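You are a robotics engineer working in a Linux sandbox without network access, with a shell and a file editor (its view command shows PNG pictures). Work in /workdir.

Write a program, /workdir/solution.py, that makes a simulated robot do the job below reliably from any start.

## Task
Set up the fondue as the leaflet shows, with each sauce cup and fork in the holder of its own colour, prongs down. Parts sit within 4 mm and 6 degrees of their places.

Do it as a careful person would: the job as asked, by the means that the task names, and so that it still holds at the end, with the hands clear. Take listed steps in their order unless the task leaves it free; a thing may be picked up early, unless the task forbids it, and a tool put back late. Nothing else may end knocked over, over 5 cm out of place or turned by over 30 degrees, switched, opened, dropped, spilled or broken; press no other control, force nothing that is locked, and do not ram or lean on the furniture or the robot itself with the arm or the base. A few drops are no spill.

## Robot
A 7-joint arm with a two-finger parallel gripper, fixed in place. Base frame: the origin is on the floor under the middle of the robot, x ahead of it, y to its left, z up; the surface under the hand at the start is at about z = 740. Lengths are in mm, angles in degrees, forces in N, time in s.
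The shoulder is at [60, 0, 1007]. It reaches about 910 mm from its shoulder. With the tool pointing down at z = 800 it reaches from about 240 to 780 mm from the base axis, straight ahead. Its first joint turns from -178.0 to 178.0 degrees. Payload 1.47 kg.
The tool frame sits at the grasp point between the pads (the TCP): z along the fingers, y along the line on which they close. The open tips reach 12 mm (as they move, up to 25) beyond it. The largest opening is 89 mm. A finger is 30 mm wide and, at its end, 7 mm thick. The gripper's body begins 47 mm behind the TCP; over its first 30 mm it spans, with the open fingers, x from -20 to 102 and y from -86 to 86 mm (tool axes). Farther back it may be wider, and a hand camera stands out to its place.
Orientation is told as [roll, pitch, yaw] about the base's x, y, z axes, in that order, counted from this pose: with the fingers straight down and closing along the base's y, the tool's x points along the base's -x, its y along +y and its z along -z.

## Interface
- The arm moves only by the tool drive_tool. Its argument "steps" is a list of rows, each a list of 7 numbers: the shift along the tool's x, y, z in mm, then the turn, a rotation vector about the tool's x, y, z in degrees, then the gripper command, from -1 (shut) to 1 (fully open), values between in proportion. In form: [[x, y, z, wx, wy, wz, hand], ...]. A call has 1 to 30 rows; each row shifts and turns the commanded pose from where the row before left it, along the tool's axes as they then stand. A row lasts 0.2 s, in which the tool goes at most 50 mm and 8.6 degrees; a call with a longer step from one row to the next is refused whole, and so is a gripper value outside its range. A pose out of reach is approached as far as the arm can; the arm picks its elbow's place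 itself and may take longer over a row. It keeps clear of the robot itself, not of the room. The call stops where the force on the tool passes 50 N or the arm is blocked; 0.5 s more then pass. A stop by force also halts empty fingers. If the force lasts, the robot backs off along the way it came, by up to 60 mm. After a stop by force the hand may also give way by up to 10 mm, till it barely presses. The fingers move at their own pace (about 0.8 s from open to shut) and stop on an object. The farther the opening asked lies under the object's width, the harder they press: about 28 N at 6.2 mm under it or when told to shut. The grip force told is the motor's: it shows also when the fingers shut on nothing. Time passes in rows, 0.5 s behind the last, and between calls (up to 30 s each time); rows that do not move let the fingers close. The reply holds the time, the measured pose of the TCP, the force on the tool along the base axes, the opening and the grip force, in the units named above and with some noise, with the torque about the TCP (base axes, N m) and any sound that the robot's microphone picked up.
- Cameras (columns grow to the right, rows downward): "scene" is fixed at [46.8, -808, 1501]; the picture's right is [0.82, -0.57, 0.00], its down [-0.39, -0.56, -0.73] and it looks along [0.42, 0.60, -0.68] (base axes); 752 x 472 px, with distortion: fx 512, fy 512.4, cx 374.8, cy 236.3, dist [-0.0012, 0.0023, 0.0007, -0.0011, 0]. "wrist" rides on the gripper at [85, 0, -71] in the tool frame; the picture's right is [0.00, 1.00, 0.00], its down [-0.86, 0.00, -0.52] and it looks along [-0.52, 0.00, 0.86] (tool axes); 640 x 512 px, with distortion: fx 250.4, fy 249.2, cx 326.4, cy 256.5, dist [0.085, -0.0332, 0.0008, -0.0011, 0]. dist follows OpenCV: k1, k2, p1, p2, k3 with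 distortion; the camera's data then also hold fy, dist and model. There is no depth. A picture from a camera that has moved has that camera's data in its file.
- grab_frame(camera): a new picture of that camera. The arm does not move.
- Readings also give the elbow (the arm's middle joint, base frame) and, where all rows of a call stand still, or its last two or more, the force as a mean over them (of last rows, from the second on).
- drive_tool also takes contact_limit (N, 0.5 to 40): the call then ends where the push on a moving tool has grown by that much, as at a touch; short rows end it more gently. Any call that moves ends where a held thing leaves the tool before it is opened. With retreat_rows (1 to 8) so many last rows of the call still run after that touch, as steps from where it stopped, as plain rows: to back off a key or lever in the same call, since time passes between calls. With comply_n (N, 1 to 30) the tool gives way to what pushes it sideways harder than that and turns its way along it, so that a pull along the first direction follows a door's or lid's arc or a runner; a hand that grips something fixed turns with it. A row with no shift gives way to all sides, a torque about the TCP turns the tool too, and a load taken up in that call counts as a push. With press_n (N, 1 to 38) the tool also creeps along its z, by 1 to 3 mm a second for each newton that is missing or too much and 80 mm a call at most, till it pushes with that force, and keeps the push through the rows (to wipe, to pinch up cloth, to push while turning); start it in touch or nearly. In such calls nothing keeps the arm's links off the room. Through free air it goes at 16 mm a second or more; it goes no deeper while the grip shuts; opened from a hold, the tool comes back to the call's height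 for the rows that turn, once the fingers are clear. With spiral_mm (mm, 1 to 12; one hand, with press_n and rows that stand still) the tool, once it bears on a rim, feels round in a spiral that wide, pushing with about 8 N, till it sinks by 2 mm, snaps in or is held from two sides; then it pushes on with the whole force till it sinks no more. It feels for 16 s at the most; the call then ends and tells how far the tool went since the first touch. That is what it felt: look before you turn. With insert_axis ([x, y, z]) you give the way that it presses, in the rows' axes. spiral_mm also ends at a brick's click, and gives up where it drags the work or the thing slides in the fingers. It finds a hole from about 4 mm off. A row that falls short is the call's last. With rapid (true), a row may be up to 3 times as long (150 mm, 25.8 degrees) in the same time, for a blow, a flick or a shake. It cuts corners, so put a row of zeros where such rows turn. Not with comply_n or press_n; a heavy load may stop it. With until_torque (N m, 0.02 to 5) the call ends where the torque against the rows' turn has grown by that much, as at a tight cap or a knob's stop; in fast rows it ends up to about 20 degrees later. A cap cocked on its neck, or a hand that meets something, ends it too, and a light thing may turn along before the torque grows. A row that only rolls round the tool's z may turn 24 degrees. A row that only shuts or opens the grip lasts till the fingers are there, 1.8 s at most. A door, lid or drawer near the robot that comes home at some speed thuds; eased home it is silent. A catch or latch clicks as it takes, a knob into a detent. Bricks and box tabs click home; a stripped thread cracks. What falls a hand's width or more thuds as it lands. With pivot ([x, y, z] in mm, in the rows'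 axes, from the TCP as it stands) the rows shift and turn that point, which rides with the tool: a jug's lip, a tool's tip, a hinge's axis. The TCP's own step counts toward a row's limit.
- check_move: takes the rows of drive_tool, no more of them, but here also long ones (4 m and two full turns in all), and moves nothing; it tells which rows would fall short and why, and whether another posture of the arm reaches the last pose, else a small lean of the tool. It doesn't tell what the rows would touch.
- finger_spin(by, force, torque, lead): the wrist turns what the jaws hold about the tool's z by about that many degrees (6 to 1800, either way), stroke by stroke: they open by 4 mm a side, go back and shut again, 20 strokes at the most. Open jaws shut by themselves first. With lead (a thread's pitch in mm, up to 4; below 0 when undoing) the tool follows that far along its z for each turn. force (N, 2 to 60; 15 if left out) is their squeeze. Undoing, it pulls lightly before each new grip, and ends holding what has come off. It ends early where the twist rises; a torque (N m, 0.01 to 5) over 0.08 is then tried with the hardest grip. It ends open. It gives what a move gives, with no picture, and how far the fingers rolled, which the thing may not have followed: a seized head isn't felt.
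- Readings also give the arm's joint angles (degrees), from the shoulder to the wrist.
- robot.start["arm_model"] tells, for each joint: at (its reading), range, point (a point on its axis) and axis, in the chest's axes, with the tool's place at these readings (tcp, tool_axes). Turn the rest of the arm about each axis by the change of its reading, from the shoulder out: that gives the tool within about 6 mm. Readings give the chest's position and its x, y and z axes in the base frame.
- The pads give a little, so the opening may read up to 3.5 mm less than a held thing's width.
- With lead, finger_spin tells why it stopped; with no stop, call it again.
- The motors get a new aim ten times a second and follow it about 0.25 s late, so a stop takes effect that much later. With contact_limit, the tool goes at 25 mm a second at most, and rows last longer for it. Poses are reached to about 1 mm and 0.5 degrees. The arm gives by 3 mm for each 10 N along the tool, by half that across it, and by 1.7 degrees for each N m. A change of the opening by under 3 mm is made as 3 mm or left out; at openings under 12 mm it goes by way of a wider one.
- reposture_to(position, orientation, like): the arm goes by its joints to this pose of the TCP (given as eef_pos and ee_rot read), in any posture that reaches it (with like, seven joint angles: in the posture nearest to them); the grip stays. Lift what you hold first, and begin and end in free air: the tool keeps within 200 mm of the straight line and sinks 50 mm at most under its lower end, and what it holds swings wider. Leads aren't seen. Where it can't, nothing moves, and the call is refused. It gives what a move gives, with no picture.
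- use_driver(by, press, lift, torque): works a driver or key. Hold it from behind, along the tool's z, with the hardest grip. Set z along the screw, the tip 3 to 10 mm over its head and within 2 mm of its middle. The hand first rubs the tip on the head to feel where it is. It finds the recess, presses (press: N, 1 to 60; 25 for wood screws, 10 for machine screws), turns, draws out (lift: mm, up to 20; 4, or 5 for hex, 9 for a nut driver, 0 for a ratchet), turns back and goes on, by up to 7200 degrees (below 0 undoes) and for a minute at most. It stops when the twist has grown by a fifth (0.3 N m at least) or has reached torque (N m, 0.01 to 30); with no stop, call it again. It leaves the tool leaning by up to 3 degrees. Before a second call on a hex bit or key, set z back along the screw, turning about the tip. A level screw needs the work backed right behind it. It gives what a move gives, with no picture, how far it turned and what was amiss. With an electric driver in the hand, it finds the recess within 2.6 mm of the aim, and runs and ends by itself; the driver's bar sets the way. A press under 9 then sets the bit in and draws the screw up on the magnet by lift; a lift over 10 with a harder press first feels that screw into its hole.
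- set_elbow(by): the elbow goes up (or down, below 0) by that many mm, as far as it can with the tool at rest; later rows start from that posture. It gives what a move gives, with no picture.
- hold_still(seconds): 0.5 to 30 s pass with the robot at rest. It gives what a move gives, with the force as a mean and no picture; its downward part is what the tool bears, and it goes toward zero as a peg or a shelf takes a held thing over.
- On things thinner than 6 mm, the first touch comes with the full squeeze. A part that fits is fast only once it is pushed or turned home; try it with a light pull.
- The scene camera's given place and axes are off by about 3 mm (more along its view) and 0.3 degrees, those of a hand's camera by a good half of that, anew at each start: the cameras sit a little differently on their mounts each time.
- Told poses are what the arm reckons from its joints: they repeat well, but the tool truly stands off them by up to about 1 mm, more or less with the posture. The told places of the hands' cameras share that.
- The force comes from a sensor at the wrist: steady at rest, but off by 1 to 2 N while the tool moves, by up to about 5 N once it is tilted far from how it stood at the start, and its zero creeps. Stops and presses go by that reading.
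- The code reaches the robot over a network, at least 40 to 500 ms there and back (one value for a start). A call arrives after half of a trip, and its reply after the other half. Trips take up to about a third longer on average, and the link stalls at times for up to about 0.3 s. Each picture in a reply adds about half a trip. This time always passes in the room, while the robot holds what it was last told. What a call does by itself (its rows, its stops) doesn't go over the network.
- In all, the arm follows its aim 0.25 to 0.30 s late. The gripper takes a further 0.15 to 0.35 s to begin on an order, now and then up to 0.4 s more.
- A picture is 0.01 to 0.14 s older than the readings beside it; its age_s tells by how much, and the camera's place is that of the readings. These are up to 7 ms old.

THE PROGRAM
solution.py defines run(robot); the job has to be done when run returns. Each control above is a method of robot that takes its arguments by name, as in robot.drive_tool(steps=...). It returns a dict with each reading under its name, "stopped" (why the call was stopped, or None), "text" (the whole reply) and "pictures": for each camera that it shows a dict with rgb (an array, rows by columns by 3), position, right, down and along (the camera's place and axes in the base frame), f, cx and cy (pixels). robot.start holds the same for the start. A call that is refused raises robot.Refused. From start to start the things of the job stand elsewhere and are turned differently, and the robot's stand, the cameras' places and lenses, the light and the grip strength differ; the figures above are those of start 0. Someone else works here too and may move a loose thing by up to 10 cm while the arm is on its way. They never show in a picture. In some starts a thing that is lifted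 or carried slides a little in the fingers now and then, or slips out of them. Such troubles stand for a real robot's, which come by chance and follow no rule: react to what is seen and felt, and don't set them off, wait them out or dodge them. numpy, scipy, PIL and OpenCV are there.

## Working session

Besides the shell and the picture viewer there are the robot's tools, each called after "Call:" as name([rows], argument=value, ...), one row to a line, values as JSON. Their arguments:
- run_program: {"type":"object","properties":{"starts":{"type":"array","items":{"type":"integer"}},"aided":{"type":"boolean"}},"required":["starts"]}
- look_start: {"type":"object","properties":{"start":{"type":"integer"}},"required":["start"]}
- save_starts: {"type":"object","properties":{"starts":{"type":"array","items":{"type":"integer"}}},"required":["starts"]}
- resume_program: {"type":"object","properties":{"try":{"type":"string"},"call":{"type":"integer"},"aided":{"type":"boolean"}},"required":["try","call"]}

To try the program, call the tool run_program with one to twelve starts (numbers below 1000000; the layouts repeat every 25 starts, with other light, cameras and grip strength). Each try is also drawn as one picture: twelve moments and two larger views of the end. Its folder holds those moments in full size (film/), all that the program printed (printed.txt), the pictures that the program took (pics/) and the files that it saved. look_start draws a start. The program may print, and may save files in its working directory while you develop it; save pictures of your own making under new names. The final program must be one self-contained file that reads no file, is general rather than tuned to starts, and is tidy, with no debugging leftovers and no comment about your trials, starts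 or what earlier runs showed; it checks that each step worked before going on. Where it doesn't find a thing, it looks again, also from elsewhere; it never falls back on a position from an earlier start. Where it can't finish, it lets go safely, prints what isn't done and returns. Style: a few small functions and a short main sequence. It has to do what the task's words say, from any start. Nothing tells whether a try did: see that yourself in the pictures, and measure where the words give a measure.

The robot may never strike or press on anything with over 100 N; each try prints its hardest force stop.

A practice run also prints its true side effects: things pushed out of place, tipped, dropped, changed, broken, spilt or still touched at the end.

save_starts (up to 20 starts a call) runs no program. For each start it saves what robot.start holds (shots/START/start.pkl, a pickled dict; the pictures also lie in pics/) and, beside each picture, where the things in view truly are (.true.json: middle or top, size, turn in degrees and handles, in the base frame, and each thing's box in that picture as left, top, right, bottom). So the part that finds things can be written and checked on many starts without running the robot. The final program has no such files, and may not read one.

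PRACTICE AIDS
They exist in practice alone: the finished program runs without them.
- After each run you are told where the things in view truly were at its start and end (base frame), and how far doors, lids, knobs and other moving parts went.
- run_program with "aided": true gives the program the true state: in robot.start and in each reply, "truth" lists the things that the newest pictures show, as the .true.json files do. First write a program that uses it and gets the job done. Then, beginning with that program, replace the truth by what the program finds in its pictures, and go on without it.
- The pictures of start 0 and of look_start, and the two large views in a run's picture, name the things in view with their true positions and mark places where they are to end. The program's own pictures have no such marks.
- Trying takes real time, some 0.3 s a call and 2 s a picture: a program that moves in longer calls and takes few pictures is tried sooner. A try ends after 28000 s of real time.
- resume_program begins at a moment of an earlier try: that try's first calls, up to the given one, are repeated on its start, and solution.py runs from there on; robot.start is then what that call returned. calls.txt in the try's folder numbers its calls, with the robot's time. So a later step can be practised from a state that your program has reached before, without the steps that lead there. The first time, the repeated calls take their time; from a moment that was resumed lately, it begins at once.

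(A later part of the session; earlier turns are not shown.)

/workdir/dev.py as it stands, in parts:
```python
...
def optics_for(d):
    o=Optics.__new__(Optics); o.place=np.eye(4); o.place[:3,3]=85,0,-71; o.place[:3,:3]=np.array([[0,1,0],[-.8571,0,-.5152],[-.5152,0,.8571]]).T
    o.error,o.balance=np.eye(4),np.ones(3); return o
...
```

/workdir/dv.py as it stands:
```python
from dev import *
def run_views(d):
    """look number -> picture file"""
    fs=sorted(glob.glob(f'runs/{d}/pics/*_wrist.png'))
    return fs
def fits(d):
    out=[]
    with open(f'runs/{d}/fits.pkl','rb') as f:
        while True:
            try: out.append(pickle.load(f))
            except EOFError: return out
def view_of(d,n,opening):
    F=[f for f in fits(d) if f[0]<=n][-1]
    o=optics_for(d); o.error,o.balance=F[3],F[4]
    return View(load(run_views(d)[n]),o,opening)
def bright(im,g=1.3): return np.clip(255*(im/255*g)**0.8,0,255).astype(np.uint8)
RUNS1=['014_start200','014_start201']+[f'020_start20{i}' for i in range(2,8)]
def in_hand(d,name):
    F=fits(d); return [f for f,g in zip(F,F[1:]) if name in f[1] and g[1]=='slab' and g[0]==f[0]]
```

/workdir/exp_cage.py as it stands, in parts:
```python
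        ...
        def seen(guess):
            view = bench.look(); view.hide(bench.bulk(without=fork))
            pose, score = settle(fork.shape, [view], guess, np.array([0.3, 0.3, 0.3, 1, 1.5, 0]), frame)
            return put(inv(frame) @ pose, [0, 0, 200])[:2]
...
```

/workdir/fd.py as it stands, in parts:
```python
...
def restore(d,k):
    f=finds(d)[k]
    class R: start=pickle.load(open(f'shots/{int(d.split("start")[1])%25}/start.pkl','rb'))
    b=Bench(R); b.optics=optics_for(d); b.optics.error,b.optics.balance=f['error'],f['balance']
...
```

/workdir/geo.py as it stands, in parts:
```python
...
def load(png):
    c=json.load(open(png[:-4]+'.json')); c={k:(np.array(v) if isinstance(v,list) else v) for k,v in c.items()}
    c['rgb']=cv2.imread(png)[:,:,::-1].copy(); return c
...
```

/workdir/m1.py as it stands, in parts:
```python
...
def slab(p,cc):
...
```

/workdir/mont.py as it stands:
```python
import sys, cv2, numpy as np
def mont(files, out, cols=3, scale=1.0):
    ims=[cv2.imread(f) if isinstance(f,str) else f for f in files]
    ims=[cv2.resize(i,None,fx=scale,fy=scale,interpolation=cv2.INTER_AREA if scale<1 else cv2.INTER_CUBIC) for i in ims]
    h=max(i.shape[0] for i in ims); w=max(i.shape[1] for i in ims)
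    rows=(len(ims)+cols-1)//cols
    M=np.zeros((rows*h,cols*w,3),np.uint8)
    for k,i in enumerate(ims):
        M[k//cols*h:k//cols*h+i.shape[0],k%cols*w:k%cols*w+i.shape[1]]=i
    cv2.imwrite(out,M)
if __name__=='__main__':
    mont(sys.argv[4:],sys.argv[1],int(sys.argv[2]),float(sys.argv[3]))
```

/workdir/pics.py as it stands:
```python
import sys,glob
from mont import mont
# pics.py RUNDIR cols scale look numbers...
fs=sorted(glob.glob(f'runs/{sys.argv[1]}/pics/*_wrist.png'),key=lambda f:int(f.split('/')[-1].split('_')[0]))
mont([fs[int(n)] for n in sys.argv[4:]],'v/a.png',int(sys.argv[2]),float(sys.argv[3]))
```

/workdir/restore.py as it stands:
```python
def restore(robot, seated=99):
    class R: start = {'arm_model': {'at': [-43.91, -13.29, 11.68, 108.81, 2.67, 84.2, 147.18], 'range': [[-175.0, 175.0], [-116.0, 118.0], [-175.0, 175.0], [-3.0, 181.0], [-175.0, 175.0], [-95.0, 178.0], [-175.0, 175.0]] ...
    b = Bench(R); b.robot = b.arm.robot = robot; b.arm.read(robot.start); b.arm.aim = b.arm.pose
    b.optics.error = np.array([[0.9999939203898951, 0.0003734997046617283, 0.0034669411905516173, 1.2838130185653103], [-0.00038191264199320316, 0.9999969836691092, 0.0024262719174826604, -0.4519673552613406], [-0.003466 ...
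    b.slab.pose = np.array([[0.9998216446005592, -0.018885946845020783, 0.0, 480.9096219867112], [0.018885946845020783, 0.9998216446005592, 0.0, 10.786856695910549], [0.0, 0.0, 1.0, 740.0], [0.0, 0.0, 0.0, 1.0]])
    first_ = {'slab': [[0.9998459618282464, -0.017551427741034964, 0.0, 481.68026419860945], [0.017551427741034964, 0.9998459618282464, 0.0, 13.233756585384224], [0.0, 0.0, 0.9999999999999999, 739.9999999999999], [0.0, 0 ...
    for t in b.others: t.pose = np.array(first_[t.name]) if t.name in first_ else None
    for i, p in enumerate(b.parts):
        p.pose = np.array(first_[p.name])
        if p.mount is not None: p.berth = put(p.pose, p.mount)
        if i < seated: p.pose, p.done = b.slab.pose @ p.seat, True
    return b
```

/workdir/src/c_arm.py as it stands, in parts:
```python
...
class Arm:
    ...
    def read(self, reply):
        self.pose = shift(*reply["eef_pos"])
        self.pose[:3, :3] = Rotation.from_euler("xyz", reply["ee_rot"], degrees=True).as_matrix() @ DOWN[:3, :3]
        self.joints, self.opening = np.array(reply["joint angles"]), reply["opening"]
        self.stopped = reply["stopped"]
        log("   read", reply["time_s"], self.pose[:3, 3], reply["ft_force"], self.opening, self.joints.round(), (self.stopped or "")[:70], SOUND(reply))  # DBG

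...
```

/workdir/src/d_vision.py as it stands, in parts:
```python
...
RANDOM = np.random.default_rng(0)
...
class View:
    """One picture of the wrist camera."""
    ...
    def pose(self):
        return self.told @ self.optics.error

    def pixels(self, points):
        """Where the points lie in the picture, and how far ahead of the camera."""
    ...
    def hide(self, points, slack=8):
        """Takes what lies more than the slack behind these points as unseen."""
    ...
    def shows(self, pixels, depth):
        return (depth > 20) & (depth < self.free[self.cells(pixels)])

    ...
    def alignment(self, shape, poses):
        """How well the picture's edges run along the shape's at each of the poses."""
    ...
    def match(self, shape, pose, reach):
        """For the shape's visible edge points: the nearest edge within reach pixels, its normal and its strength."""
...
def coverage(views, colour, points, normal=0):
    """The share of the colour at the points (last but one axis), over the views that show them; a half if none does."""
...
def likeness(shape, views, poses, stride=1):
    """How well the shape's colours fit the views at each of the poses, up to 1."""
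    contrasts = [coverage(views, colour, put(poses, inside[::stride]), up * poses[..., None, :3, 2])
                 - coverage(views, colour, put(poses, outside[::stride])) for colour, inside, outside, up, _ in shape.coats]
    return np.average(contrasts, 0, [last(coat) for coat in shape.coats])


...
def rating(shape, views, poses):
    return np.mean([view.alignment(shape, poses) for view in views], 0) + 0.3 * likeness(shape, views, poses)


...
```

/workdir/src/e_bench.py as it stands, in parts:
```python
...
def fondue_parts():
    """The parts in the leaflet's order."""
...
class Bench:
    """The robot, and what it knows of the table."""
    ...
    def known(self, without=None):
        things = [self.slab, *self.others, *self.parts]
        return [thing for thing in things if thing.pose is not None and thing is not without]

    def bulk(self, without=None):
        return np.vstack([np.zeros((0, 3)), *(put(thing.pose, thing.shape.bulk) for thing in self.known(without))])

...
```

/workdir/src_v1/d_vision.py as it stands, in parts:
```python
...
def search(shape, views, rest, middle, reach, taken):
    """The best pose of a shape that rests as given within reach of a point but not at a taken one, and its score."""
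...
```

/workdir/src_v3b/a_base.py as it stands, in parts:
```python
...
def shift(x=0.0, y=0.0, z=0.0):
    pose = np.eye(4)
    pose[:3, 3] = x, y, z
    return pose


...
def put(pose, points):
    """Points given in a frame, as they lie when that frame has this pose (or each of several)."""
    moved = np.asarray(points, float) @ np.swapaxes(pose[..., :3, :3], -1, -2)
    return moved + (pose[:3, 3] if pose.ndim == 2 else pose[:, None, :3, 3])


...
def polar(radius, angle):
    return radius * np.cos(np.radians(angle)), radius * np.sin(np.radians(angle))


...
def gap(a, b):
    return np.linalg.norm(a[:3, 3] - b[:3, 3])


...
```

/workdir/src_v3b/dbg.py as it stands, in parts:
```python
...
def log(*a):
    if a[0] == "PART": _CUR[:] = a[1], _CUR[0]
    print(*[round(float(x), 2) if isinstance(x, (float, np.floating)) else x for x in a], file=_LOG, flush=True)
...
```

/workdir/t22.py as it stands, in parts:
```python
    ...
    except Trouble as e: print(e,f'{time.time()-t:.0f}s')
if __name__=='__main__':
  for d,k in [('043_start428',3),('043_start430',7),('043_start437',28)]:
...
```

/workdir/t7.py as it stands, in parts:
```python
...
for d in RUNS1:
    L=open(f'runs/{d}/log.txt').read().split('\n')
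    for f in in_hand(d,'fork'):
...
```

```bash
cd /workdir && cat > t27.py <<'EOF'
# can a slide of the held part be seen? prior = fitted pose raised by 0/10/20
from dv import *
import collections
parts={p.name:p for p in fondue_parts()}
def files(d): return sorted(glob.glob(f'runs/{d}/pics/*_wrist.png'),key=lambda f:int(f.split('/')[-1].split('_')[0]))
res=collections.defaultdict(list)
for d in [x[5:] for x in sorted(glob.glob('runs/051*'))+sorted(glob.glob('runs/045*'))]:
    F=fits(d); fs=files(d); seen=collections.Counter()
    for f,g in zip(F,F[1:]):
        if g[1]=='slab' and g[0]==f[0] and f[1] in parts and seen[f[1]]<(4 if 'leg' in f[1] else 1):
            seen[f[1]]+=1; p=parts[f[1]]
            o=optics_for(d); o.error,o.balance=f[3],f[4]
            v=View(load(fs[f[0]]),o,p.width)
            drops=np.arange(-20,31.)
            r=rating(p.shape,[v],np.array([shift(z=-x)@f[2] for x in drops]))
            near=r[abs(drops)<=2].max(); far=r[abs(drops)>=6]
            res[f[1].split()[-2] if 'cup' in f[1] else f[1].split()[-1]].append((round(near-far.max(),2),int(drops[r.argmax()])))
for k,v in res.items(): print(k,len(v),sorted(v)[:7],'median',np.median([x[0] for x in v]))
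EOF
OMP_NUM_THREADS=1 python3 t27.py 2>&1 | sed 's/np.float[0-9]*//g'; python3 pics.py 052_start452 3 0.6 1 2 3
```

```text
burner 14 [((0.14), 0), ((0.14), 0), ((0.15), 0), ((0.15), 0), ((0.15), 0), ((0.16), 0), ((0.17), 0)] median 0.175
tin 13 [((0.05), -1), ((0.16), -1), ((0.16), 0), ((0.16), 0), ((0.16), 0), ((0.19), 0), ((0.19), 0)] median 0.19
crown 13 [((0.16), 0), ((0.17), 0), ((0.3), 0), ((0.32), 0), ((0.32), 0), ((0.33), 0), ((0.33), 0)] median 0.33
sauce 52 [((0.1), 0), ((0.11), 0), ((0.11), 0), ((0.12), 0), ((0.13), 0), ((0.19), 0), ((0.2), 0)] median 0.25
leg 43 [((-0.01), -6), ((-0.01), -5), ((-0.0), -19), ((0.0), 1), ((0.01), 0), ((0.01), 0), ((0.01), 0)] median 0.04
ring 13 [((-0.01), 16), ((-0.01), 20), ((0.19), 0), ((0.22), 0), ((0.22), 0), ((0.23), 0), ((0.24), 0)] median 0.24
pot 13 [((0.23), 0), ((0.23), 0), ((0.24), 0), ((0.27), 0), ((0.29), 0), ((0.3), 0), ((0.32), 0)] median 0.32
guard 13 [((0.19), 0), ((0.19), 0), ((0.22), 0), ((0.22), 0), ((0.23), 0), ((0.24), 0), ((0.25), 0)] median 0.25
fork 52 [((0.08), 0), ((0.08), 0), ((0.08), 0), ((0.09), 0), ((0.09), 0), ((0.09), 0), ((0.09), 0)] median 0.11Traceback (most recent call last):
  File "/workdir/pics.py", line 5, in <module>
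    mont([fs[int(n)] for n in sys.argv[4:]],'v/a.png',int(sys.argv[2]),float(sys.argv[3]))
          ~~^^^^^^^^
IndexError: list index out of range
```

View /workdir/v/a.png

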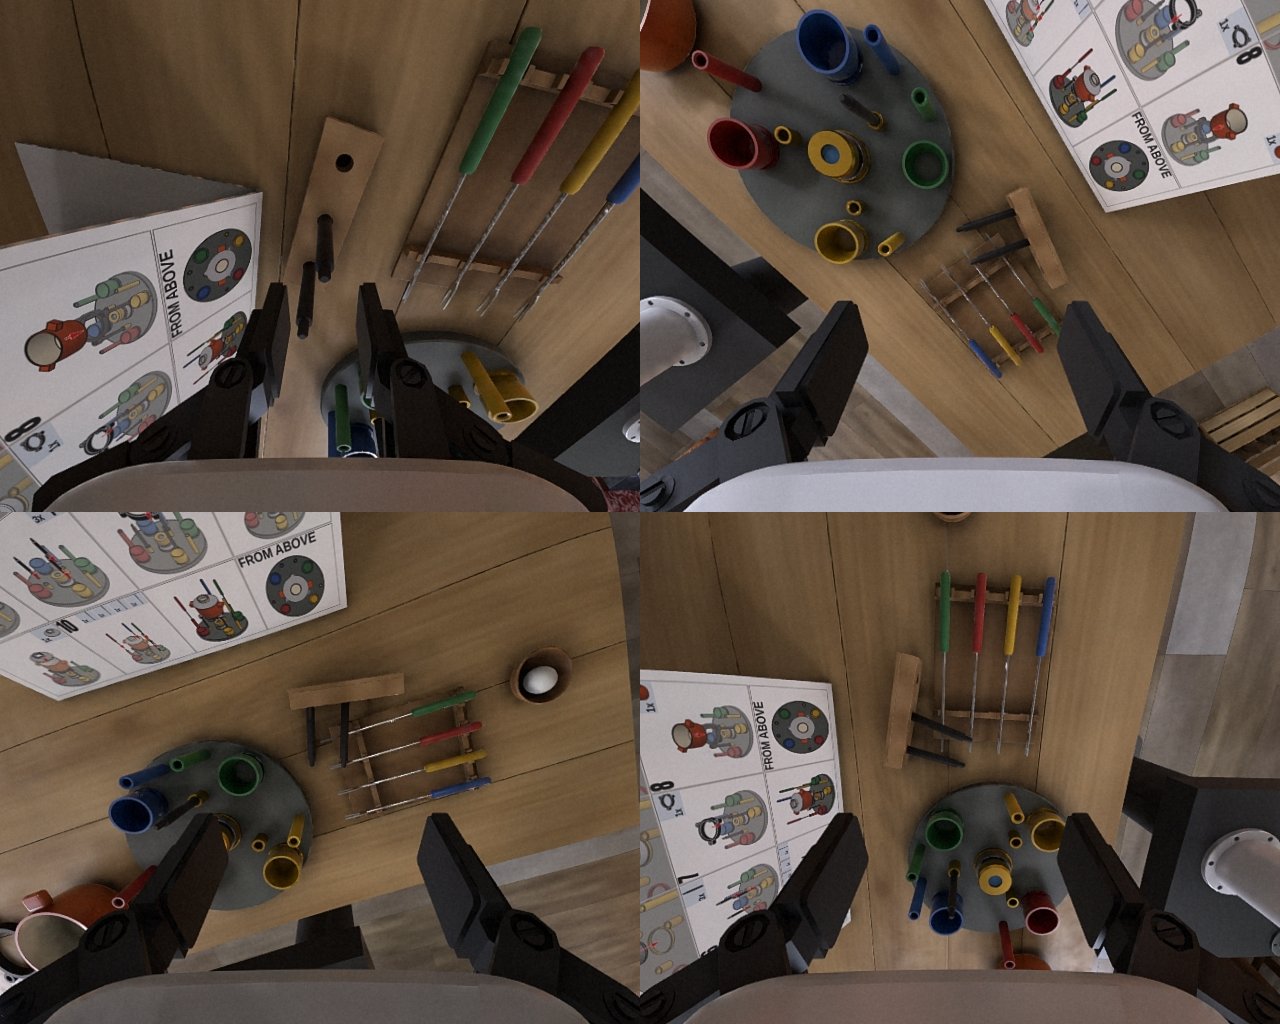

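```bash
cd /workdir && ls runs/052_start452/pics; d=runs/051_start454; n=$(grep -n "^PART pot ring" $d/log.txt | sed -n 1p | cut -d: -f1); sed -n "$n,+36p" $d/log.txt | grep -v "   off\|predict" | cut -c1-200; grep -n -B9 -A4 "moved fondue pot" $d/log.txt | head -34 | grep -v "   off\|predict" | cut -c1-200
```

```text
241_wrist.json
241_wrist.png
244_wrist.json
244_wrist.png
248_wrist.json
248_wrist.png
PART pot ring
  plan pot ring 0.24 [0]
   read 374.8 [386.6 315.9 912.5] [-0.8, 0.8, 0.4] 32.9 [ 59. -10. -15. 145.  -6.  25.   5.]  
  route 22 top 912.51 [-22.3 622.1 801.5] [622.5  92.1 114.7   0.   -0. ]
   read 380.0 [-22.4 622.5 801.7] [-0.4, 0.0, 0.3] 32.9 [ 87.  42.  13.  86. -11.  54.  77.]  
  look 42
  refit pot ring 0.23 moved [-1.2 -0.9  0.1] [0. 0. 0.] err [1.2 0.2 0.1] tilt 0.0/0
   read 381.4 [-23.8 621.6 800.7] [-0.1, 0.2, 0.3] 32.9 [ 87.  42.  13.  86. -11.  53.  78.]  
   read 383.5 [-23.7 621.3 766.7] [-0.4, 0.0, 0.5] 32.9 [ 88.  45.  13.  87. -12.  50.  78.]  
   read 385.0 [-23.5 621.4 767. ] [-0.4, -0.1, 0.8] 10.4 [ 88.  45.  13.  87. -12.  50.  78.]  
  route 36 top 910.96 [419.  365.9 910.9] [556.3  41.1 213.2   0.   -0. ]
   read 391.9 [395.5 458.6 910.4] [-0.5, 0.1, -2.7] 11.5 [37. 23. 19. 98. -8. 61. -8.]  
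   read 393.8 [419.  369.7 911.5] [-1.6, 4.1, -1.8] 8.5 [ 28.  12.  19. 112.  -4.  56. -25.]  
  look 43
NOTE moved fondue pot [200.0, 557.0, 777.0] [204.0, 499.0, 777.0]
  refit pot ring 0.04 moved [-0.5 -2.8  2.8] [-0.3  0.  -1.3] err [ 2.4  8.8 24.6] tilt 0.3/14
  refit slab 0.16 moved [ 0.1  0.2 -0.2] [ 0.  0. -0.] err [ 1.2  0.8 -0.2] tilt 0.0/0
   read 395.6 [419.  368.7 912.2] [-2.0, 6.2, -1.9] 8.5 [ 28.  12.  19. 113.  -4.  56. -25.]  
   read 396.8 [420.7 365.4 900.5] [-0.6, 0.0, 3.2] 0.0 [ 28.  13.  18. 113.  -5.  55. -26.] stopped in row 5: the held thing left the tool; the commanded pose is  
  feel pot ring 0 True 24.07
TROUBLE the pot ring is not in the fingers
PART pot ring
   read 398.3 [420.5 365.3 900.4] [-0.4, 0.0, 0.5] 28.1 [ 28.  13.  18. 113.  -5.  55. -26.]  
   read 399.6 [420.1 365.  935.4] [-0.8, -0.1, 0.4] 28.1 [ 28.  11.  19. 110.  -4.  60. -26.]  
   read 400.5 [420.1 365.1 935.3] [-0.6, 0.0, 0.4] 28.1 [ 28.  11.  19. 110.  -4.  60. -26.]  
104-  confirm burner cup [0.7 0.5 0.2] 0.55 TRUE [-1.1  0.4  0.2] tilt 0 yaw -51
105-PART fuel tin
106-  plan fuel tin 0.03 [0]
107-   read 106.8 [370.5 379.3 818.1] [0.1, -0.1, 0.1] 65.5 [ 30.  18.  22. 122.  -9.  42. -47.]  
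109-  route 19 top 870.0 [ 34.5 576.8 814.6] [577.8  86.6 205.1   0.   -0. ]
110-   read 111.3 [ 33.4 575.3 814.4] [0.1, -0.1, 0.3] 65.5 [ 66.  34.  31. 101. -22.  51.  -6.]  
112-  look 12
113:NOTE moved fondue pot [134.0, 498.0, 777.0] [161.0, 562.0, 777.0]
114-  refit fuel tin 0.48 moved [-0.3 -0.3  0. ] [ 0.  0. -0.] err [1.2 0.5 0.3] tilt 0.0/0
115-   read 112.5 [ 33.9 576.2 814.7] [0.1, 0.0, 0.3] 65.5 [ 67.  35.  30. 100. -22.  51.  -5.]  
117-   read 114.6 [ 34.1 576.2 780. ] [-0.2, 0.0, -0.1] 65.5 [ 68.  38.  29. 101. -24.  47.  -4.]  
119-   read 116.6 [ 34.  575.7 780.4] [-0.2, 0.2, 0.3] 44.0 [ 68.  38.  29. 102. -24.  47.  -4.]  
121-  route 35 top 837.84 [370.3 379.5 837.8] [530.2  45.7 178.5   0.    0.1]
122-   read 123.5 [367.8 455.5 836.9] [-0.1, -0.2, -0.3] 44.0 [ 42.  24.  15. 108.  -8.  48.  13.]  
124-   read 125.1 [369.8 378.7 836.6] [0.2, 0.0, -0.2] 44.0 [ 37.  14.  14. 123.  -5.  43.  10.]  
126-  look 13
127:NOTE moved fondue pot [161.0, 562.0, 777.0] [200.0, 557.0, 777.0]
128-  refit fuel tin 0.37 moved [-1.  -0.4  0.4] [-0.2  0.2  0.2] err [ 1.8 -0.1  0.8] tilt 0.3/1
129-  refit slab 0.26 moved [ 0.1 -0.5  0.1] [0. 0. 0.] err [1.2 0.1 0.1] tilt 0.0/0
130-   read 126.8 [371.  378.6 836.1] [0.1, 0.2, -0.3] 44.0 [ 37.  14.  14. 123.  -5.  43.  10.]  
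--
473-   read 385.0 [-23.5 621.4 767. ] [-0.4, -0.1, 0.8] 10.4 [ 88.  45.  13.  87. -12.  50.  78.]  
475-  route 36 top 910.96 [419.  365.9 910.9] [556.3  41.1 213.2   0.   -0. ]
476-   read 391.9 [395.5 458.6 910.4] [-0.5, 0.1, -2.7] 11.5 [37. 23. 19. 98. -8. 61. -8.]  
```

```bash
cd /workdir && cat > t28.py <<'EOF'
# neighbours in the approach views: how do present and moved things score?
from dv import *
import collections,re
def files(d): return sorted(glob.glob(f'runs/{d}/pics/*_wrist.png'),key=lambda f:int(f.split('/')[-1].split('_')[0]))
def replay(d):
    """yields look number, part, bench, view for approach looks"""
    class R: start=pickle.load(open(f'shots/{int(d.split("start")[1])%25}/start.pkl','rb'))
    b=Bench(R); F=fits(d); fs=files(d); L=open(f'runs/{d}/log.txt').read().split('\n')
    app={}; state=0
    for l in L:
        if l.startswith('  plan'): state=1
        if l.startswith('   read'): op=float(re.search(r'\] ([\d.]+) \[',l)[1])
        if l.startswith('  look') and state: app[int(l.split()[1])]=op; state=0
    things=[b.slab,*b.others,*b.parts]
    for f in F:
        c=[t for t in things if t.name==f[1]]
        t=next((t for t in c if t.pose is None),None) or min(c,key=lambda t:np.linalg.norm(t.pose[:2,3]-f[2][:2,3]) if not (len(c)>1 and gap(t.pose,b.slab.pose)<80 and gap(t.pose,f[2])>60) else 999)
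        t.pose=f[2]
        if f[0] in app:
            b.optics=optics_for(d); b.optics.error,b.optics.balance=f[3],f[4]
            yield f[0],t,b,View(load(fs[f[0]]),b.optics,app.pop(f[0]))
def measures(b,v,t,pose):
    v.hide(b.bulk(without=t))
    pts=put(pose,t.shape.coats[0][1]); seen=v.shows(*v.pixels(pts)).mean()
    return seen, float(likeness(t.shape,[v],pose)), float(coverage([v],t.shape.coats[0][0],pts)), float(v.alignment(t.shape,pose[None])[0])
if __name__=='__main__':
    out=[]
    for d in [x[5:] for x in sorted(glob.glob('runs/051*'))+sorted(glob.glob('runs/045*'))+['runs/047_start441']]:
        for n,part,b,v in replay(d):
            for t in b.known(without=part):
                if t.name in('slab','leaflet') or gap(t.pose,b.slab.pose)<200 and np.hypot(*(t.pose-b.slab.pose)[:2,3])<135: continue
                m=measures(b,v,t,t.pose)
                if m[0]>0.2: out.append((d,n,t.name,gap(t.pose,v.tool),*m,*measures(b,v,t,shift(*polar(45,RANDOM.uniform(0,360)))@t.pose)))
    pickle.dump(out,open('t28.pkl','wb'))
    for k in ('fondue pot','pot ring','splash guard','sauce cup','fuel tin','burner crown','bowl','iron leg','fork'):
        A=np.array([o[3:] for o in out if k in o[2] and o[4]>0.5]); B=A[A[:,5]>0.5]
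        print(k,len(A),'like',np.percentile(A[:,2],[0,3,10,50]),'cov',np.percentile(A[:,3],[0,3,10,50]),'| moved like',np.percentile(B[:,6],[50,80,95]),'cov',np.percentile(B[:,7],[50,80,95]))
    for o in out:
        if 'fondue pot' in o[2] and (o[0][-3:],)in[('454',),('441',)]: print(o[:3],np.round(o[3:8],2))
EOF
OMP_NUM_THREADS=1 python3 t28.py
```

```text
fondue pot 4 like [0.03 0.04 0.05 0.1 ] cov [0.45 0.46 0.47 0.58] | moved like [-0.02  0.    0.01] cov [0.29 0.32 0.33]
pot ring 10 like [0.02 0.04 0.08 0.23] cov [0.73 0.74 0.76 0.78] | moved like [-0.04  0.08  0.13] cov [0.39 0.52 0.61]
splash guard 12 like [-0.01  0.    0.04  0.33] cov [0.58 0.61 0.67 0.76] | moved like [0.06 0.12 0.18] cov [0.56 0.71 0.8 ]
sauce cup 33 like [-0.01  0.01  0.12  0.36] cov [0.36 0.37 0.48 0.7 ] | moved like [-0.01  0.04  0.2 ] cov [0.28 0.36 0.43]
fuel tin 6 like [0.59 0.59 0.59 0.62] cov [0.78 0.78 0.78 0.81] | moved like [-0.1  -0.09 -0.06] cov [0.23 0.3  0.36]
burner crown 17 like [0.3  0.33 0.4  0.54] cov [0.67 0.7  0.77 0.83] | moved like [0.01 0.04 0.09] cov [0.29 0.34 0.44]
bowl 37 like [-0.14  0.47  0.5   0.57] cov [0.14 0.65 0.67 0.76] | moved like [-0.08 -0.05 -0.01] cov [0.14 0.15 0.19]
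iron leg 31 like [-0.08 -0.04  0.04  0.47] cov [0.17 0.17 0.23 0.86] | moved like [-0.03  0.08  0.27] cov [0.17 0.4  0.53]
fork 284 like [-0.12  0.24  0.4   0.6 ] cov [0.14 0.38 0.56 0.83] | moved like [-0.01  0.06  0.19] cov [0.14 0.18 0.48]
('047_start441', 39, 'fondue pot') [203.44   0.56   0.13   0.75   0.23]
('047_start441', 47, 'fondue pot') [201.82   0.44   0.02   0.69   0.27]
```

```bash
cd /workdir && cat > ends.py <<'EOF'
import sys,re,numpy as np
for d in sys.argv[1:]:
    try: L=[l for l in open(d+'/log.txt') if l.startswith('END')]
    except: continue
    o=[]
    for l in L:
        m=re.match(r'END (.*?) \[(.*)\] tilt (\S+)',l)
        if not m: continue
        v=np.array(list(map(float,m[2].split()))); n=m[1]; e=np.linalg.norm(v)
        if any(k in n for k in('ring','fondue pot','guard','fork')) or e>2.5: o.append(f'{n[:3]}{n.split()[-1][:4]} {e:.1f}/{m[3]}')
    if o and len(L)>16: print(d[5:],' '.join(o)[:200])
EOF
python3 ends.py runs/04[0-5]* runs/051*; d=runs/051_start450; grep -E "^PART|stand|confirm|feel|refit (pot ring|fondue pot|splash)" $d/log.txt | awk '/PART pot ring/{p=1} p' | cut -c1-170 | grep -v "PART.*fork\|feel.*fork" | uniq -f2 | head -64
```

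```text
040_start224 potring 1.1/0 fonpot 1.5/0 splguar 1.1/0 blufork 1.1/0 yelfork 3.8/2
040_start232 potring 1.9/0 fonpot 2.5/0 splguar 1.9/0 blufork 1.1/0 yelfork 1.7/0
040_start246 potring 1.5/0 fonpot 0.6/0 splguar 1.1/0 blufork 1.3/0 yelfork 2.6/1
040_start248 potring 0.6/0 fonpot 1.4/0 splguar 1.0/0 blufork 3.3/2 yelfork 2.8/1
041_start226 iroleg 112.9/0 iroleg 112.7/0 potring 512.8/0 fonpot 304.5/0 splguar 549.9/0 blufork 398.2/90 yelfork 218.0/90
041_start232 burcrow 13.1/180 yelcup 437.0/180 blucup 501.0/0 redcup 377.7/0 grecup 227.7/0 iroleg 244.3/0 iroleg 350.2/0 iroleg 279.9/0 potring 512.2/0 fonpot 296.4/0 splguar 570.1/0 blufork 405.9/90 yelfork 233.
041_start242 fuetin 62.2/90 burcrow 417.5/0 yelcup 400.0/0 blucup 478.3/0 redcup 588.6/0 grecup 239.3/0 iroleg 264.8/0 iroleg 361.7/0 iroleg 276.2/0 potring 466.5/0 fonpot 298.0/0 splguar 501.6/0 blufork 388.2/90 
041_start248 potring 0.8/0 fonpot 1.5/0 splguar 1.1/0 blufork 2.4/1 yelfork 6.8/5
042_start407 potring 0.7/0 fonpot 1.0/0 splguar 1.4/0 blufork 1.1/0 yelfork 4.1/2
042_start416 potring 1.1/0 fonpot 2.3/0 splguar 2.5/0 blufork 1.6/0 yelfork 1.6/1
042_start420 potring 0.5/0 fonpot 1.5/0 splguar 1.8/0 blufork 3.5/2 yelfork 3.8/2
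042_start421 potring 0.7/0 fonpot 1.8/0 splguar 1.5/0 blufork 0.9/1 yelfork 1.5/0
042_start423 iroleg 53.8/90 potring 508.5/0 fonpot 293.3/0 splguar 525.5/0 blufork 359.1/90 yelfork 211.3/90
043_start425 burcup 8.0/9 fuetin 336.6/0 burcrow 301.8/0 yelcup 422.5/0 blucup 608.5/0 redcup 411.2/0 grecup 247.3/0 iroleg 253.7/0 iroleg 351.2/0 iroleg 267.0/0 potring 498.6/0 fonpot 305.5/0 splguar 543.9/0 bluf
043_start427 potring 1.2/0 fonpot 1.9/0 splguar 2.2/0 blufork 0.3/0 yelfork 2.6/0
043_start428 iroleg 112.5/0 iroleg 112.4/0 potring 490.5/0 fonpot 309.8/0 splguar 433.4/0 blufork 380.7/90 yelfork 196.8/90
043_start430 burcup 58.2/0 fuetin 59.2/0 burcrow 58.2/0 yelcup 289.4/90 blucup 51.9/0 redcup 186.3/0 grecup 152.5/0 iroleg 57.8/0 iroleg 113.1/0 potring 494.8/0 fonpot 324.7/0 splguar 550.1/0 blufork 430.6/90 yelf
043_start434 iroleg 24.5/0 iroleg 121.7/0 iroleg 97.4/0 potring 485.7/0 fonpot 300.9/0 splguar 478.0/0 blufork 398.0/90 yelfork 211.9/90
043_start437 burcrow 2.8/0 potring 1.2/0 fonpot 1.1/0 splguar 0.5/0 blufork 6.3/4 yelfork 0.4/0
045_start423 potring 2.5/0 fonpot 2.6/0 splguar 1.4/0 blufork 0.4/0 yelfork 1.3/0
045_start425 potring 1.1/0 fonpot 1.0/0 splguar 1.0/0 blufork 0.5/0 yelfork 0.6/0
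045_start431 potring 1.5/0 fonpot 2.2/0 splguar 0.8/0 blufork 1.2/0 yelfork 0.9/0
045_start433 fuetin 226.3/90 burcrow 426.1/0 yelcup 416.4/0 blucup 596.1/0 redcup 411.0/0 grecup 246.0/0 iroleg 260.5/0 iroleg 354.1/0 iroleg 265.1/0 potring 433.7/0 fonpot 281.4/0 splguar 479.5/0 blufork 380.7/90
045_start436 potring 1.1/0 fonpot 1.0/0 splguar 0.8/0 blufork 1.1/0 yelfork 0.7/1
045_start440 potring 1.3/0 fonpot 0.4/0 splguar 1.4/0 blufork 0.8/0 yelfork 2.0/2
051_start454 iroleg 3.4/3 iroleg 3.6/3 potring 3.9/0 fonpot 2.6/0 splguar 2.8/0 blufork 1.1/0 yelfork 0.6/0
051_start459 potring 1.2/0 fonpot 1.6/0 splguar 0.4/0 blufork 1.5/1 yelfork 0.8/1
051_start462 potring 0.8/0 fonpot 1.6/0 splguar 0.5/0 blufork 3.6/2 yelfork 0.6/0
051_start463 iroleg 2.5/2 potring 2.8/0 fonpot 4.2/0 splguar 3.4/0 blufork 1.7/0 yelfork 1.9/1
051_start464 potring 2.2/0 fonpot 2.4/0 splguar 2.0/0 blufork 1.6/0 yelfork 7.7/5
051_start467 potring 0.7/0 fonpot 1.3/0 splguar 0.9/0 blufork 0.8/0 yelfork 2.9/2
PART pot ring
  refit pot ring 0.32 moved [-1.9 -0.   0. ] [ 0.   0.  -0.3] err [0.6 0.5 0. ] tilt 0.0/0
  refit pot ring 0.17 moved [-0.6 -0.1 -1.7] [-0.7  0.   0.1] err [ 0.5  0.1 -0. ] tilt 0.6/1
  feel pot ring 0 True -0.72
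  refit pot ring 0.23 moved [ 0.3 -0.1  0.6] [-0.1  0.3 -0. ] err [ 0.1 -0.3 -0.7] tilt 0.3/0
  confirm pot ring [ 0.9  0.2 -0.4] 0.28 TRUE [0.8 0.5 0.3] tilt 0 yaw 30
PART fondue pot
  refit fondue pot 0.36 moved [-0.3  0.8  0. ] [ 0.   0.  -0.5] err [1.8 0.8 0. ] tilt 0.0/0
  refit fondue pot 0.24 moved [-1.5  0.9 -1.9] [0.3 1.5 1.8] err [ 0.7 -0.6  0. ] tilt 1.6/2
  feel fondue pot 0 True -0.58
  refit fondue pot 0.39 moved [-0.5 -0.5 -0. ] [-0.1  0.1  0.6] err [ 0.7 -1.1 -0.3] tilt 0.1/0
  confirm fondue pot [-1.3  1.5 -0.3] 0.15 TRUE [-2.2 -0.2 -0. ] tilt 0 yaw -90
PART splash guard
  stand 408.3 ('fon', 505.0, -45.0, 0) ('spl', 699.0, 467.0, 0)
  refit splash guard 0.01 moved [ 2.7 -0.5  0.1] [0. 0. 0.] err [-61.  -16.5   0.1] tilt 0.0/0
  stand 414.8 ('fon', 505.0, -45.0, 0) ('spl', 717.0, 472.0, 0)
  refit splash guard 0.47 moved [-0.8  0.3 -0. ] [0. 0. 0.] err [ 0.2 -0.4 -0. ] tilt 0.0/0
  stand 447.2 ('fon', 505.0, -45.0, 0) ('spl', 505.0, -45.0, 0)
  refit splash guard 0.42 moved [-0.5  0.2  0.5] [ 0.1 -0.3  1.4] err [-0.2  0.1  0.1] tilt 0.5/0
  feel splash guard 0 True 1.42
  stand 454.1 ('fon', 505.0, -45.0, 0) ('spl', 505.0, -45.0, 0)
  refit splash guard 0.36 moved [-1.5 -0.2  0.3] [ 1.6 -0.5  0.5] err [ 0.4 -0.7  0.7] tilt 1.7/0
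  confirm splash guard [-1.6 -0.5  1.7] 1.67 TRUE [-2.2 -0.2  1. ] tilt 0 yaw -75
  stand 461.7 ('fon', 505.0, -45.0, 0) ('spl', 505.0, -45.0, 0)
  stand 476.8 ('fon', 505.0, -45.0, 0) ('spl', 505.0, -45.0, 0) ('blu', 629.0, -17.0, 0)
  stand 490.1 ('fon', 505.0, -45.0, 0) ('spl', 505.0, -45.0, 0) ('blu', 630.0, -15.0, 1)
  stand 497.5 ('fon', 505.0, -45.0, 0) ('spl', 505.0, -45.0, 0) ('blu', 630.0, -20.0, 3)
  stand 505.5 ('fon', 505.0, -45.0, 0) ('spl', 505.0, -45.0, 0) ('blu', 627.0, -16.0, 0)
  confirm blue fondue fork [ 0.2  1.1 -0.1] 0.32 TRUE [-2.8 -0.1 -0. ] tilt 0 yaw -77
  stand 519.9 ('fon', 505.0, -45.0, 0) ('spl', 505.0, -45.0, 0) ('blu', 627.0, -16.0, 0)
  stand 535.2 ('fon', 505.0, -45.0, 0) ('spl', 505.0, -45.0, 0) ('blu', 627.0, -16.0, 0) ('yel', 483.0, -166.0, 0)
  stand 548.2 ('fon', 505.0, -45.0, 0) ('spl', 505.0, -45.0, 0) ('blu', 627.0, -16.0, 0) ('yel', 480.0, -167.0, 0)
  confirm yellow fondue fork [-3.  -1.5  0.5] 0.56 TRUE [-1.6  1.2 -0. ] tilt 0 yaw 76
  stand 564.8 ('fon', 505.0, -45.0, 0) ('spl', 505.0, -45.0, 0) ('blu', 627.0, -16.0, 0) ('yel', 480.0, -167.0, 0)
  stand 602.5 ('fon', 504.0, -45.0, 0) ('spl', 505.0, -45.0, 0) ('blu', 627.0, -16.0, 0) ('yel', 480.0, -167.0, 0)
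  stand 611.0 ('fon', 504.0, -45.0, 0) ('spl', 504.0, -45.0, 0) ('blu', 627.0, -16.0, 0) ('yel', 480.0, -167.0, 0)
  confirm red fondue fork [-0.4  2.3 -0.7] 0.49 TRUE 
  stand 640.8 ('fon', 504.0, -45.0, 0) ('spl', 504.0, -45.0, 0) ('blu', 627.0, -16.0, 0) ('yel', 480.0, -167.0, 0)
  stand 670.4 ('fon', 503.0, -45.0, 0) ('spl', 504.0, -45.0, 0) ('blu', 627.0, -16.0, 0) ('yel', 480.0, -167.0, 0)
  stand 677.6 ('fon', 503.0, -45.0, 0) ('spl', 503.0, -45.0, 0) ('blu', 627.0, -16.0, 0) ('yel', 480.0, -167.0, 0)
  stand 691.7 ('fon', 502.0, -45.0, 0) ('spl', 503.0, -45.0, 0) ('blu', 627.0, -16.0, 0) ('yel', 480.0, -167.0, 0)
  confirm green fondue fork [-3.4 -1.3 -1. ] 1.39 TRUE 
PART inspect
  confirm yellow sauce cup [ 1.4 -0.7  1.3] 0.08 TRUE [ 0.7 -0.1 -0. ] tilt 0 yaw 67
  confirm blue sauce cup [-0.8  0.4  0.7] 1.06 TRUE [-1.   0.7 -0. ] tilt 0 yaw -157
  confirm red sauce cup [ 2.  -0.8  1. ] 1.51 TRUE [-0.1  0.  -0. ] tilt 0 yaw 96
  confirm green sauce cup [ 1.3 -0.1  0.5] 0.94 TRUE [ 0.7  0.6 -0. ] tilt 0 yaw -35
  refit splash guard 0.55 moved [-2.4 -0.2 -0.3] [-1.7  0.3 -0.4] err [ 0.1 -0.4  0.4] tilt 0.3/0
  confirm splash guard [-4.  -0.8  1.4] 0.34 TRUE [-4.2 -0.2  1. ] tilt 0 yaw -75
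  confirm blue fondue fork [-0.7 -0.8 -0.3] 0.27 TRUE [-2.8 -0.1 -0. ] tilt 0 yaw -77
  confirm yellow fondue fork [-1.6  0.4  0.4] 0.06 TRUE [-1.6  1.2 -0. ] tilt 0 yaw 76
  confirm red fondue fork [-0.8  1.1 -0.6] 0.13 TRUE 
  confirm green fondue fork [ 0.  -1.3 -0.2] 0.64 TRUE 
PART splash guard
  stand 726.0 ('fon', 502.0, -45.0, 0) ('spl', 503.0, -45.0, 0) ('blu', 627.0, -16.0, 0) ('yel', 480.0, -167.0, 0)
  refit splash guard 0.28 moved [-0.2  0.2  0.3] [-0.  0. -0.] err [0.  0.1 0. ] tilt 0.3/0
  stand 767.8 ('fon', 502.0, -45.0, 0) ('spl', 507.0, -44.0, 1) ('blu', 627.0, -16.0, 0) ('yel', 480.0, -167.0, 0)
  refit splash guard 0.27 moved [-0.3  0.1 -0.3] [0.2 0.2 0.2] err [ 0.3 -0.3  0.5] tilt 0.5/1
  feel splash guard 0 True 3.95
  stand 772.9 ('fon', 502.0, -45.0, 0) ('spl', 507.0, -45.0, 3) ('blu', 627.0, -16.0, 0) ('yel', 480.0, -167.0, 0)
  refit splash guard 0.23 moved [ 1.1 -0.1  0.2] [ 0.  -2.8 -0.1] err [0.8 0.1 0.4] tilt 2.7/3
  feel splash guard 1 True 4.9
  feel splash guard 2 True 3.9
  feel splash guard 3 True 5.1
```

```bash
cd /workdir && cat > drift.py <<'EOF'
import sys,re,numpy as np
for d in sys.argv[1:]:
    T={}
    for l in open(d+'/log.txt'):
        if l.startswith('  stand'):
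            t=float(l.split()[1])
            for m in re.finditer(r"\('(\w+)', (\S+), (\S+), (\d+)\)",l): T.setdefault(m[1],[]).append((t,float(m[2]),float(m[3]),int(m[4])))
    if 'fon' not in T: continue
    A=np.array(T['fon']); o=f'{d[5:]} pot {A[-1,1:3]-A[0,1:3]} in {A[-1,0]-A[0,0]:.0f}s'
    conf={l.split()[1][:3]:i for i,l in enumerate(open(d+'/log.txt')) if l.startswith('  confirm') and 'fork' in l}
    print(o)
EOF
python3 drift.py runs/04[0-5]* runs/051*; grep -E "^PART|stand|sway|confirm|refit .*fork" runs/051_start464/log.txt | awk '/PART yellow fondue/{p=1} p' | cut -c1-150 | sed "s/('fon.*('blu/('blu/" | head -60
```

```text
040_start224 pot [0. 0.] in 573s
040_start232 pot [-1. -2.] in 546s
040_start246 pot [0. 0.] in 533s
040_start248 pot [-1.  0.] in 4170s
041_start248 pot [0. 0.] in 299s
042_start407 pot [0. 0.] in 379s
042_start416 pot [-1.  0.] in 326s
042_start420 pot [-1.  0.] in 314s
042_start421 pot [1. 0.] in 419s
043_start427 pot [-1.  0.] in 355s
043_start437 pot [1. 1.] in 847s
045_start423 pot [0. 2.] in 424s
045_start425 pot [0. 0.] in 470s
045_start431 pot [-2.  0.] in 305s
045_start436 pot [0. 0.] in 298s
045_start440 pot [ 0. -1.] in 236s
051_start450 pot [-1.  0.] in 992s
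051_start452 pot [-1.  0.] in 318s
051_start454 pot [-2. -2.] in 272s
051_start459 pot [0. 0.] in 302s
051_start462 pot [0. 0.] in 357s
051_start463 pot [-2. -3.] in 346s
051_start464 pot [-1. -2.] in 267s
051_start467 pot [0. 0.] in 376s
PART yellow fondue fork
  stand 543.1 ('blu', 610.0, -13.0, 0)
  refit yellow fondue fork 0.36 moved [-0.1 -1.1  0.4] [ 0.  -0.   0.1] err [-0.4  0.7  0.4] tilt 90.0/90
  stand 558.5 ('blu', 610.0, -13.0, 0) ('yel', 460.0, -165.0, 0)
  refit yellow fondue fork 0.22 moved [ 0.3 -0.  -0.1] [ 0.1  0.  -0. ] err [-0.6 -0.8  0. ] tilt 0.1/0
  stand 572.0 ('blu', 610.0, -14.0, 0) ('yel', 460.0, -165.0, 1)
  refit yellow fondue fork 0.22 moved [-0.2  0.1  0.1] [ 0.2 -0.1  0. ] err [0.4 0.6 0. ] tilt 0.7/1
  sway 0.96 -0.27 5.5
  stand 575.7 ('blu', 610.0, -14.0, 0) ('yel', 460.0, -165.0, 1)
  refit yellow fondue fork 0.24 moved [-0.3  0.1  0.1] [ 0.2 -0.1  0. ] err [ 0.4  0.7 -0. ] tilt 0.7/1
  sway 0.91 -0.31 18
  stand 578.4 ('blu', 610.0, -14.0, 0) ('yel', 460.0, -165.0, 1)
  refit yellow fondue fork 0.3 moved [-2.6 -2.1  0.1] [-0.4  0.7 -0.1] err [-0.9  0.3  0. ] tilt 0.4/1
  confirm yellow fondue fork [-1.7  0.1  0. ] 0.43 TRUE [-0.  -0.2 -0. ] tilt 1 yaw 73
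PART red fondue fork
  stand 588.9 ('blu', 610.0, -14.0, 0) ('yel', 460.0, -165.0, 1)
  refit red fondue fork 0.4 moved [ 0.2 -0.7  0.4] [ 0.   0.  -0.1] 
  stand 604.2 ('blu', 610.0, -14.0, 0) ('yel', 460.0, -165.0, 1)
  refit red fondue fork 0.21 moved [-1.1 -0.7 -0.1] [ 0. -0. -0.] 
  stand 617.8 ('blu', 610.0, -14.0, 0) ('yel', 460.0, -165.0, 1)
  refit red fondue fork 0.2 moved [ 0.   0.2 -0. ] [ 1.9  1.3 -0. ] 
  sway -7.77 -1.04 5.5
  stand 626.1 ('blu', 610.0, -14.0, 0) ('yel', 460.0, -165.0, 0)
  refit red fondue fork 0.18 moved [0.3 0.2 0.2] [3.6 0.9 0. ] 
  sway -12.51 2.92 5.5
  stand 634.2 ('blu', 610.0, -14.0, 0) ('yel', 460.0, -165.0, 0)
  refit red fondue fork 0.16 moved [0.1 0.3 0.1] [-0.3  1.2 -0. ] 
  sway -0.76 -4.52 5.5
  stand 641.5 ('blu', 610.0, -14.0, 0) ('yel', 460.0, -165.0, 0)
  refit red fondue fork 0.18 moved [ 0.4  0.2 -0. ] [ 0.5  0.6 -0. ] 
  sway -2.55 -1.31 5.5
  stand 645.4 ('blu', 610.0, -14.0, 0) ('yel', 460.0, -165.0, 0)
  refit red fondue fork 0.23 moved [ 0.3  0.1 -0. ] [ 0.5  0.6 -0. ] 
  sway -2.52 -1.26 18
  stand 648.1 ('blu', 610.0, -14.0, 0) ('yel', 460.0, -165.0, 0)
  refit red fondue fork 0.36 moved [0.5 1.3 0.6] [ 0.8  0.5 -0.3] 
  confirm red fondue fork [ 0.1  3.3 -0. ] 0.61 TRUE 
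PART green fondue fork
  stand 656.5 ('blu', 610.0, -14.0, 0) ('yel', 460.0, -165.0, 0)
  refit green fondue fork 0.43 moved [ 0.1 -0.7  0.5] [ 0.   0.  -0.3] 
  stand 672.4 ('blu', 610.0, -14.0, 0) ('yel', 460.0, -165.0, 0)
  refit green fondue fork 0.18 moved [ 1.1  0.2 -0.1] [ 0.1  0.  -0. ] 
  stand 685.2 ('blu', 610.0, -14.0, 0) ('yel', 467.0, -168.0, 5)
  refit green fondue fork 0.24 moved [-0.3 -0.   0.1] [-1.   0.4 -0. ] 
  sway -3.48 0.98 5.5
  stand 689.0 ('blu', 610.0, -14.0, 0) ('yel', 467.0, -168.0, 5)
  refit green fondue fork 0.31 moved [-0.3 -0.  -0. ] [-1.   0.4 -0. ] 
  sway -3.64 1.0 18
  stand 691.6 ('blu', 610.0, -14.0, 0) ('yel', 467.0, -168.0, 5)
  refit green fondue fork 0.34 moved [-0.6 -3.3  0.2] [-1.9  0.5  0.2] 
  confirm green fondue fork [-0.2 -2.4 -0. ] 1.89 TRUE 
PART inspect
  confirm yellow sauce cup [ 1.3 -0.4  1.4] 0.67 TRUE [ 1.  -0.6 -0. ] tilt 0 yaw 171
  confirm blue sauce cup [-0.7 -0.1  1.1] 0.7 TRUE [-0.1 -0.3 -0. ] tilt 0 yaw -174
  confirm red sauce cup [ 1.2 -0.7  1.6] 0.51 TRUE [ 0.8 -0.5 -0. ] tilt 0 yaw -36
  confirm green sauce cup [0.9 0.9 1.7] 1.37 TRUE [ 1.1 -0.4 -0. ] tilt 0 yaw -41
  confirm splash guard [ 1.  -0.9  1.2] 0.13 TRUE [ 1.  -1.4  1. ] tilt 0 yaw -68
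  refit blue fondue fork 0.33 moved [-0.9 -2.3 -0.8] [0.1 0.1 0.3] err [-0.7  0.8 -0.2] tilt 0.1/0
  confirm blue fondue fork [ 0.8 -0.1 -0.2] 0.13 TRUE [ 1.2 -1.  -0. ] tilt 0 yaw -76
  refit yellow fondue fork 0.17 moved [-5.5 -2.4  0.9] [-1.3  4.5 -0.3] err [-4.7  3.3  0.5] tilt 5.1/5
```

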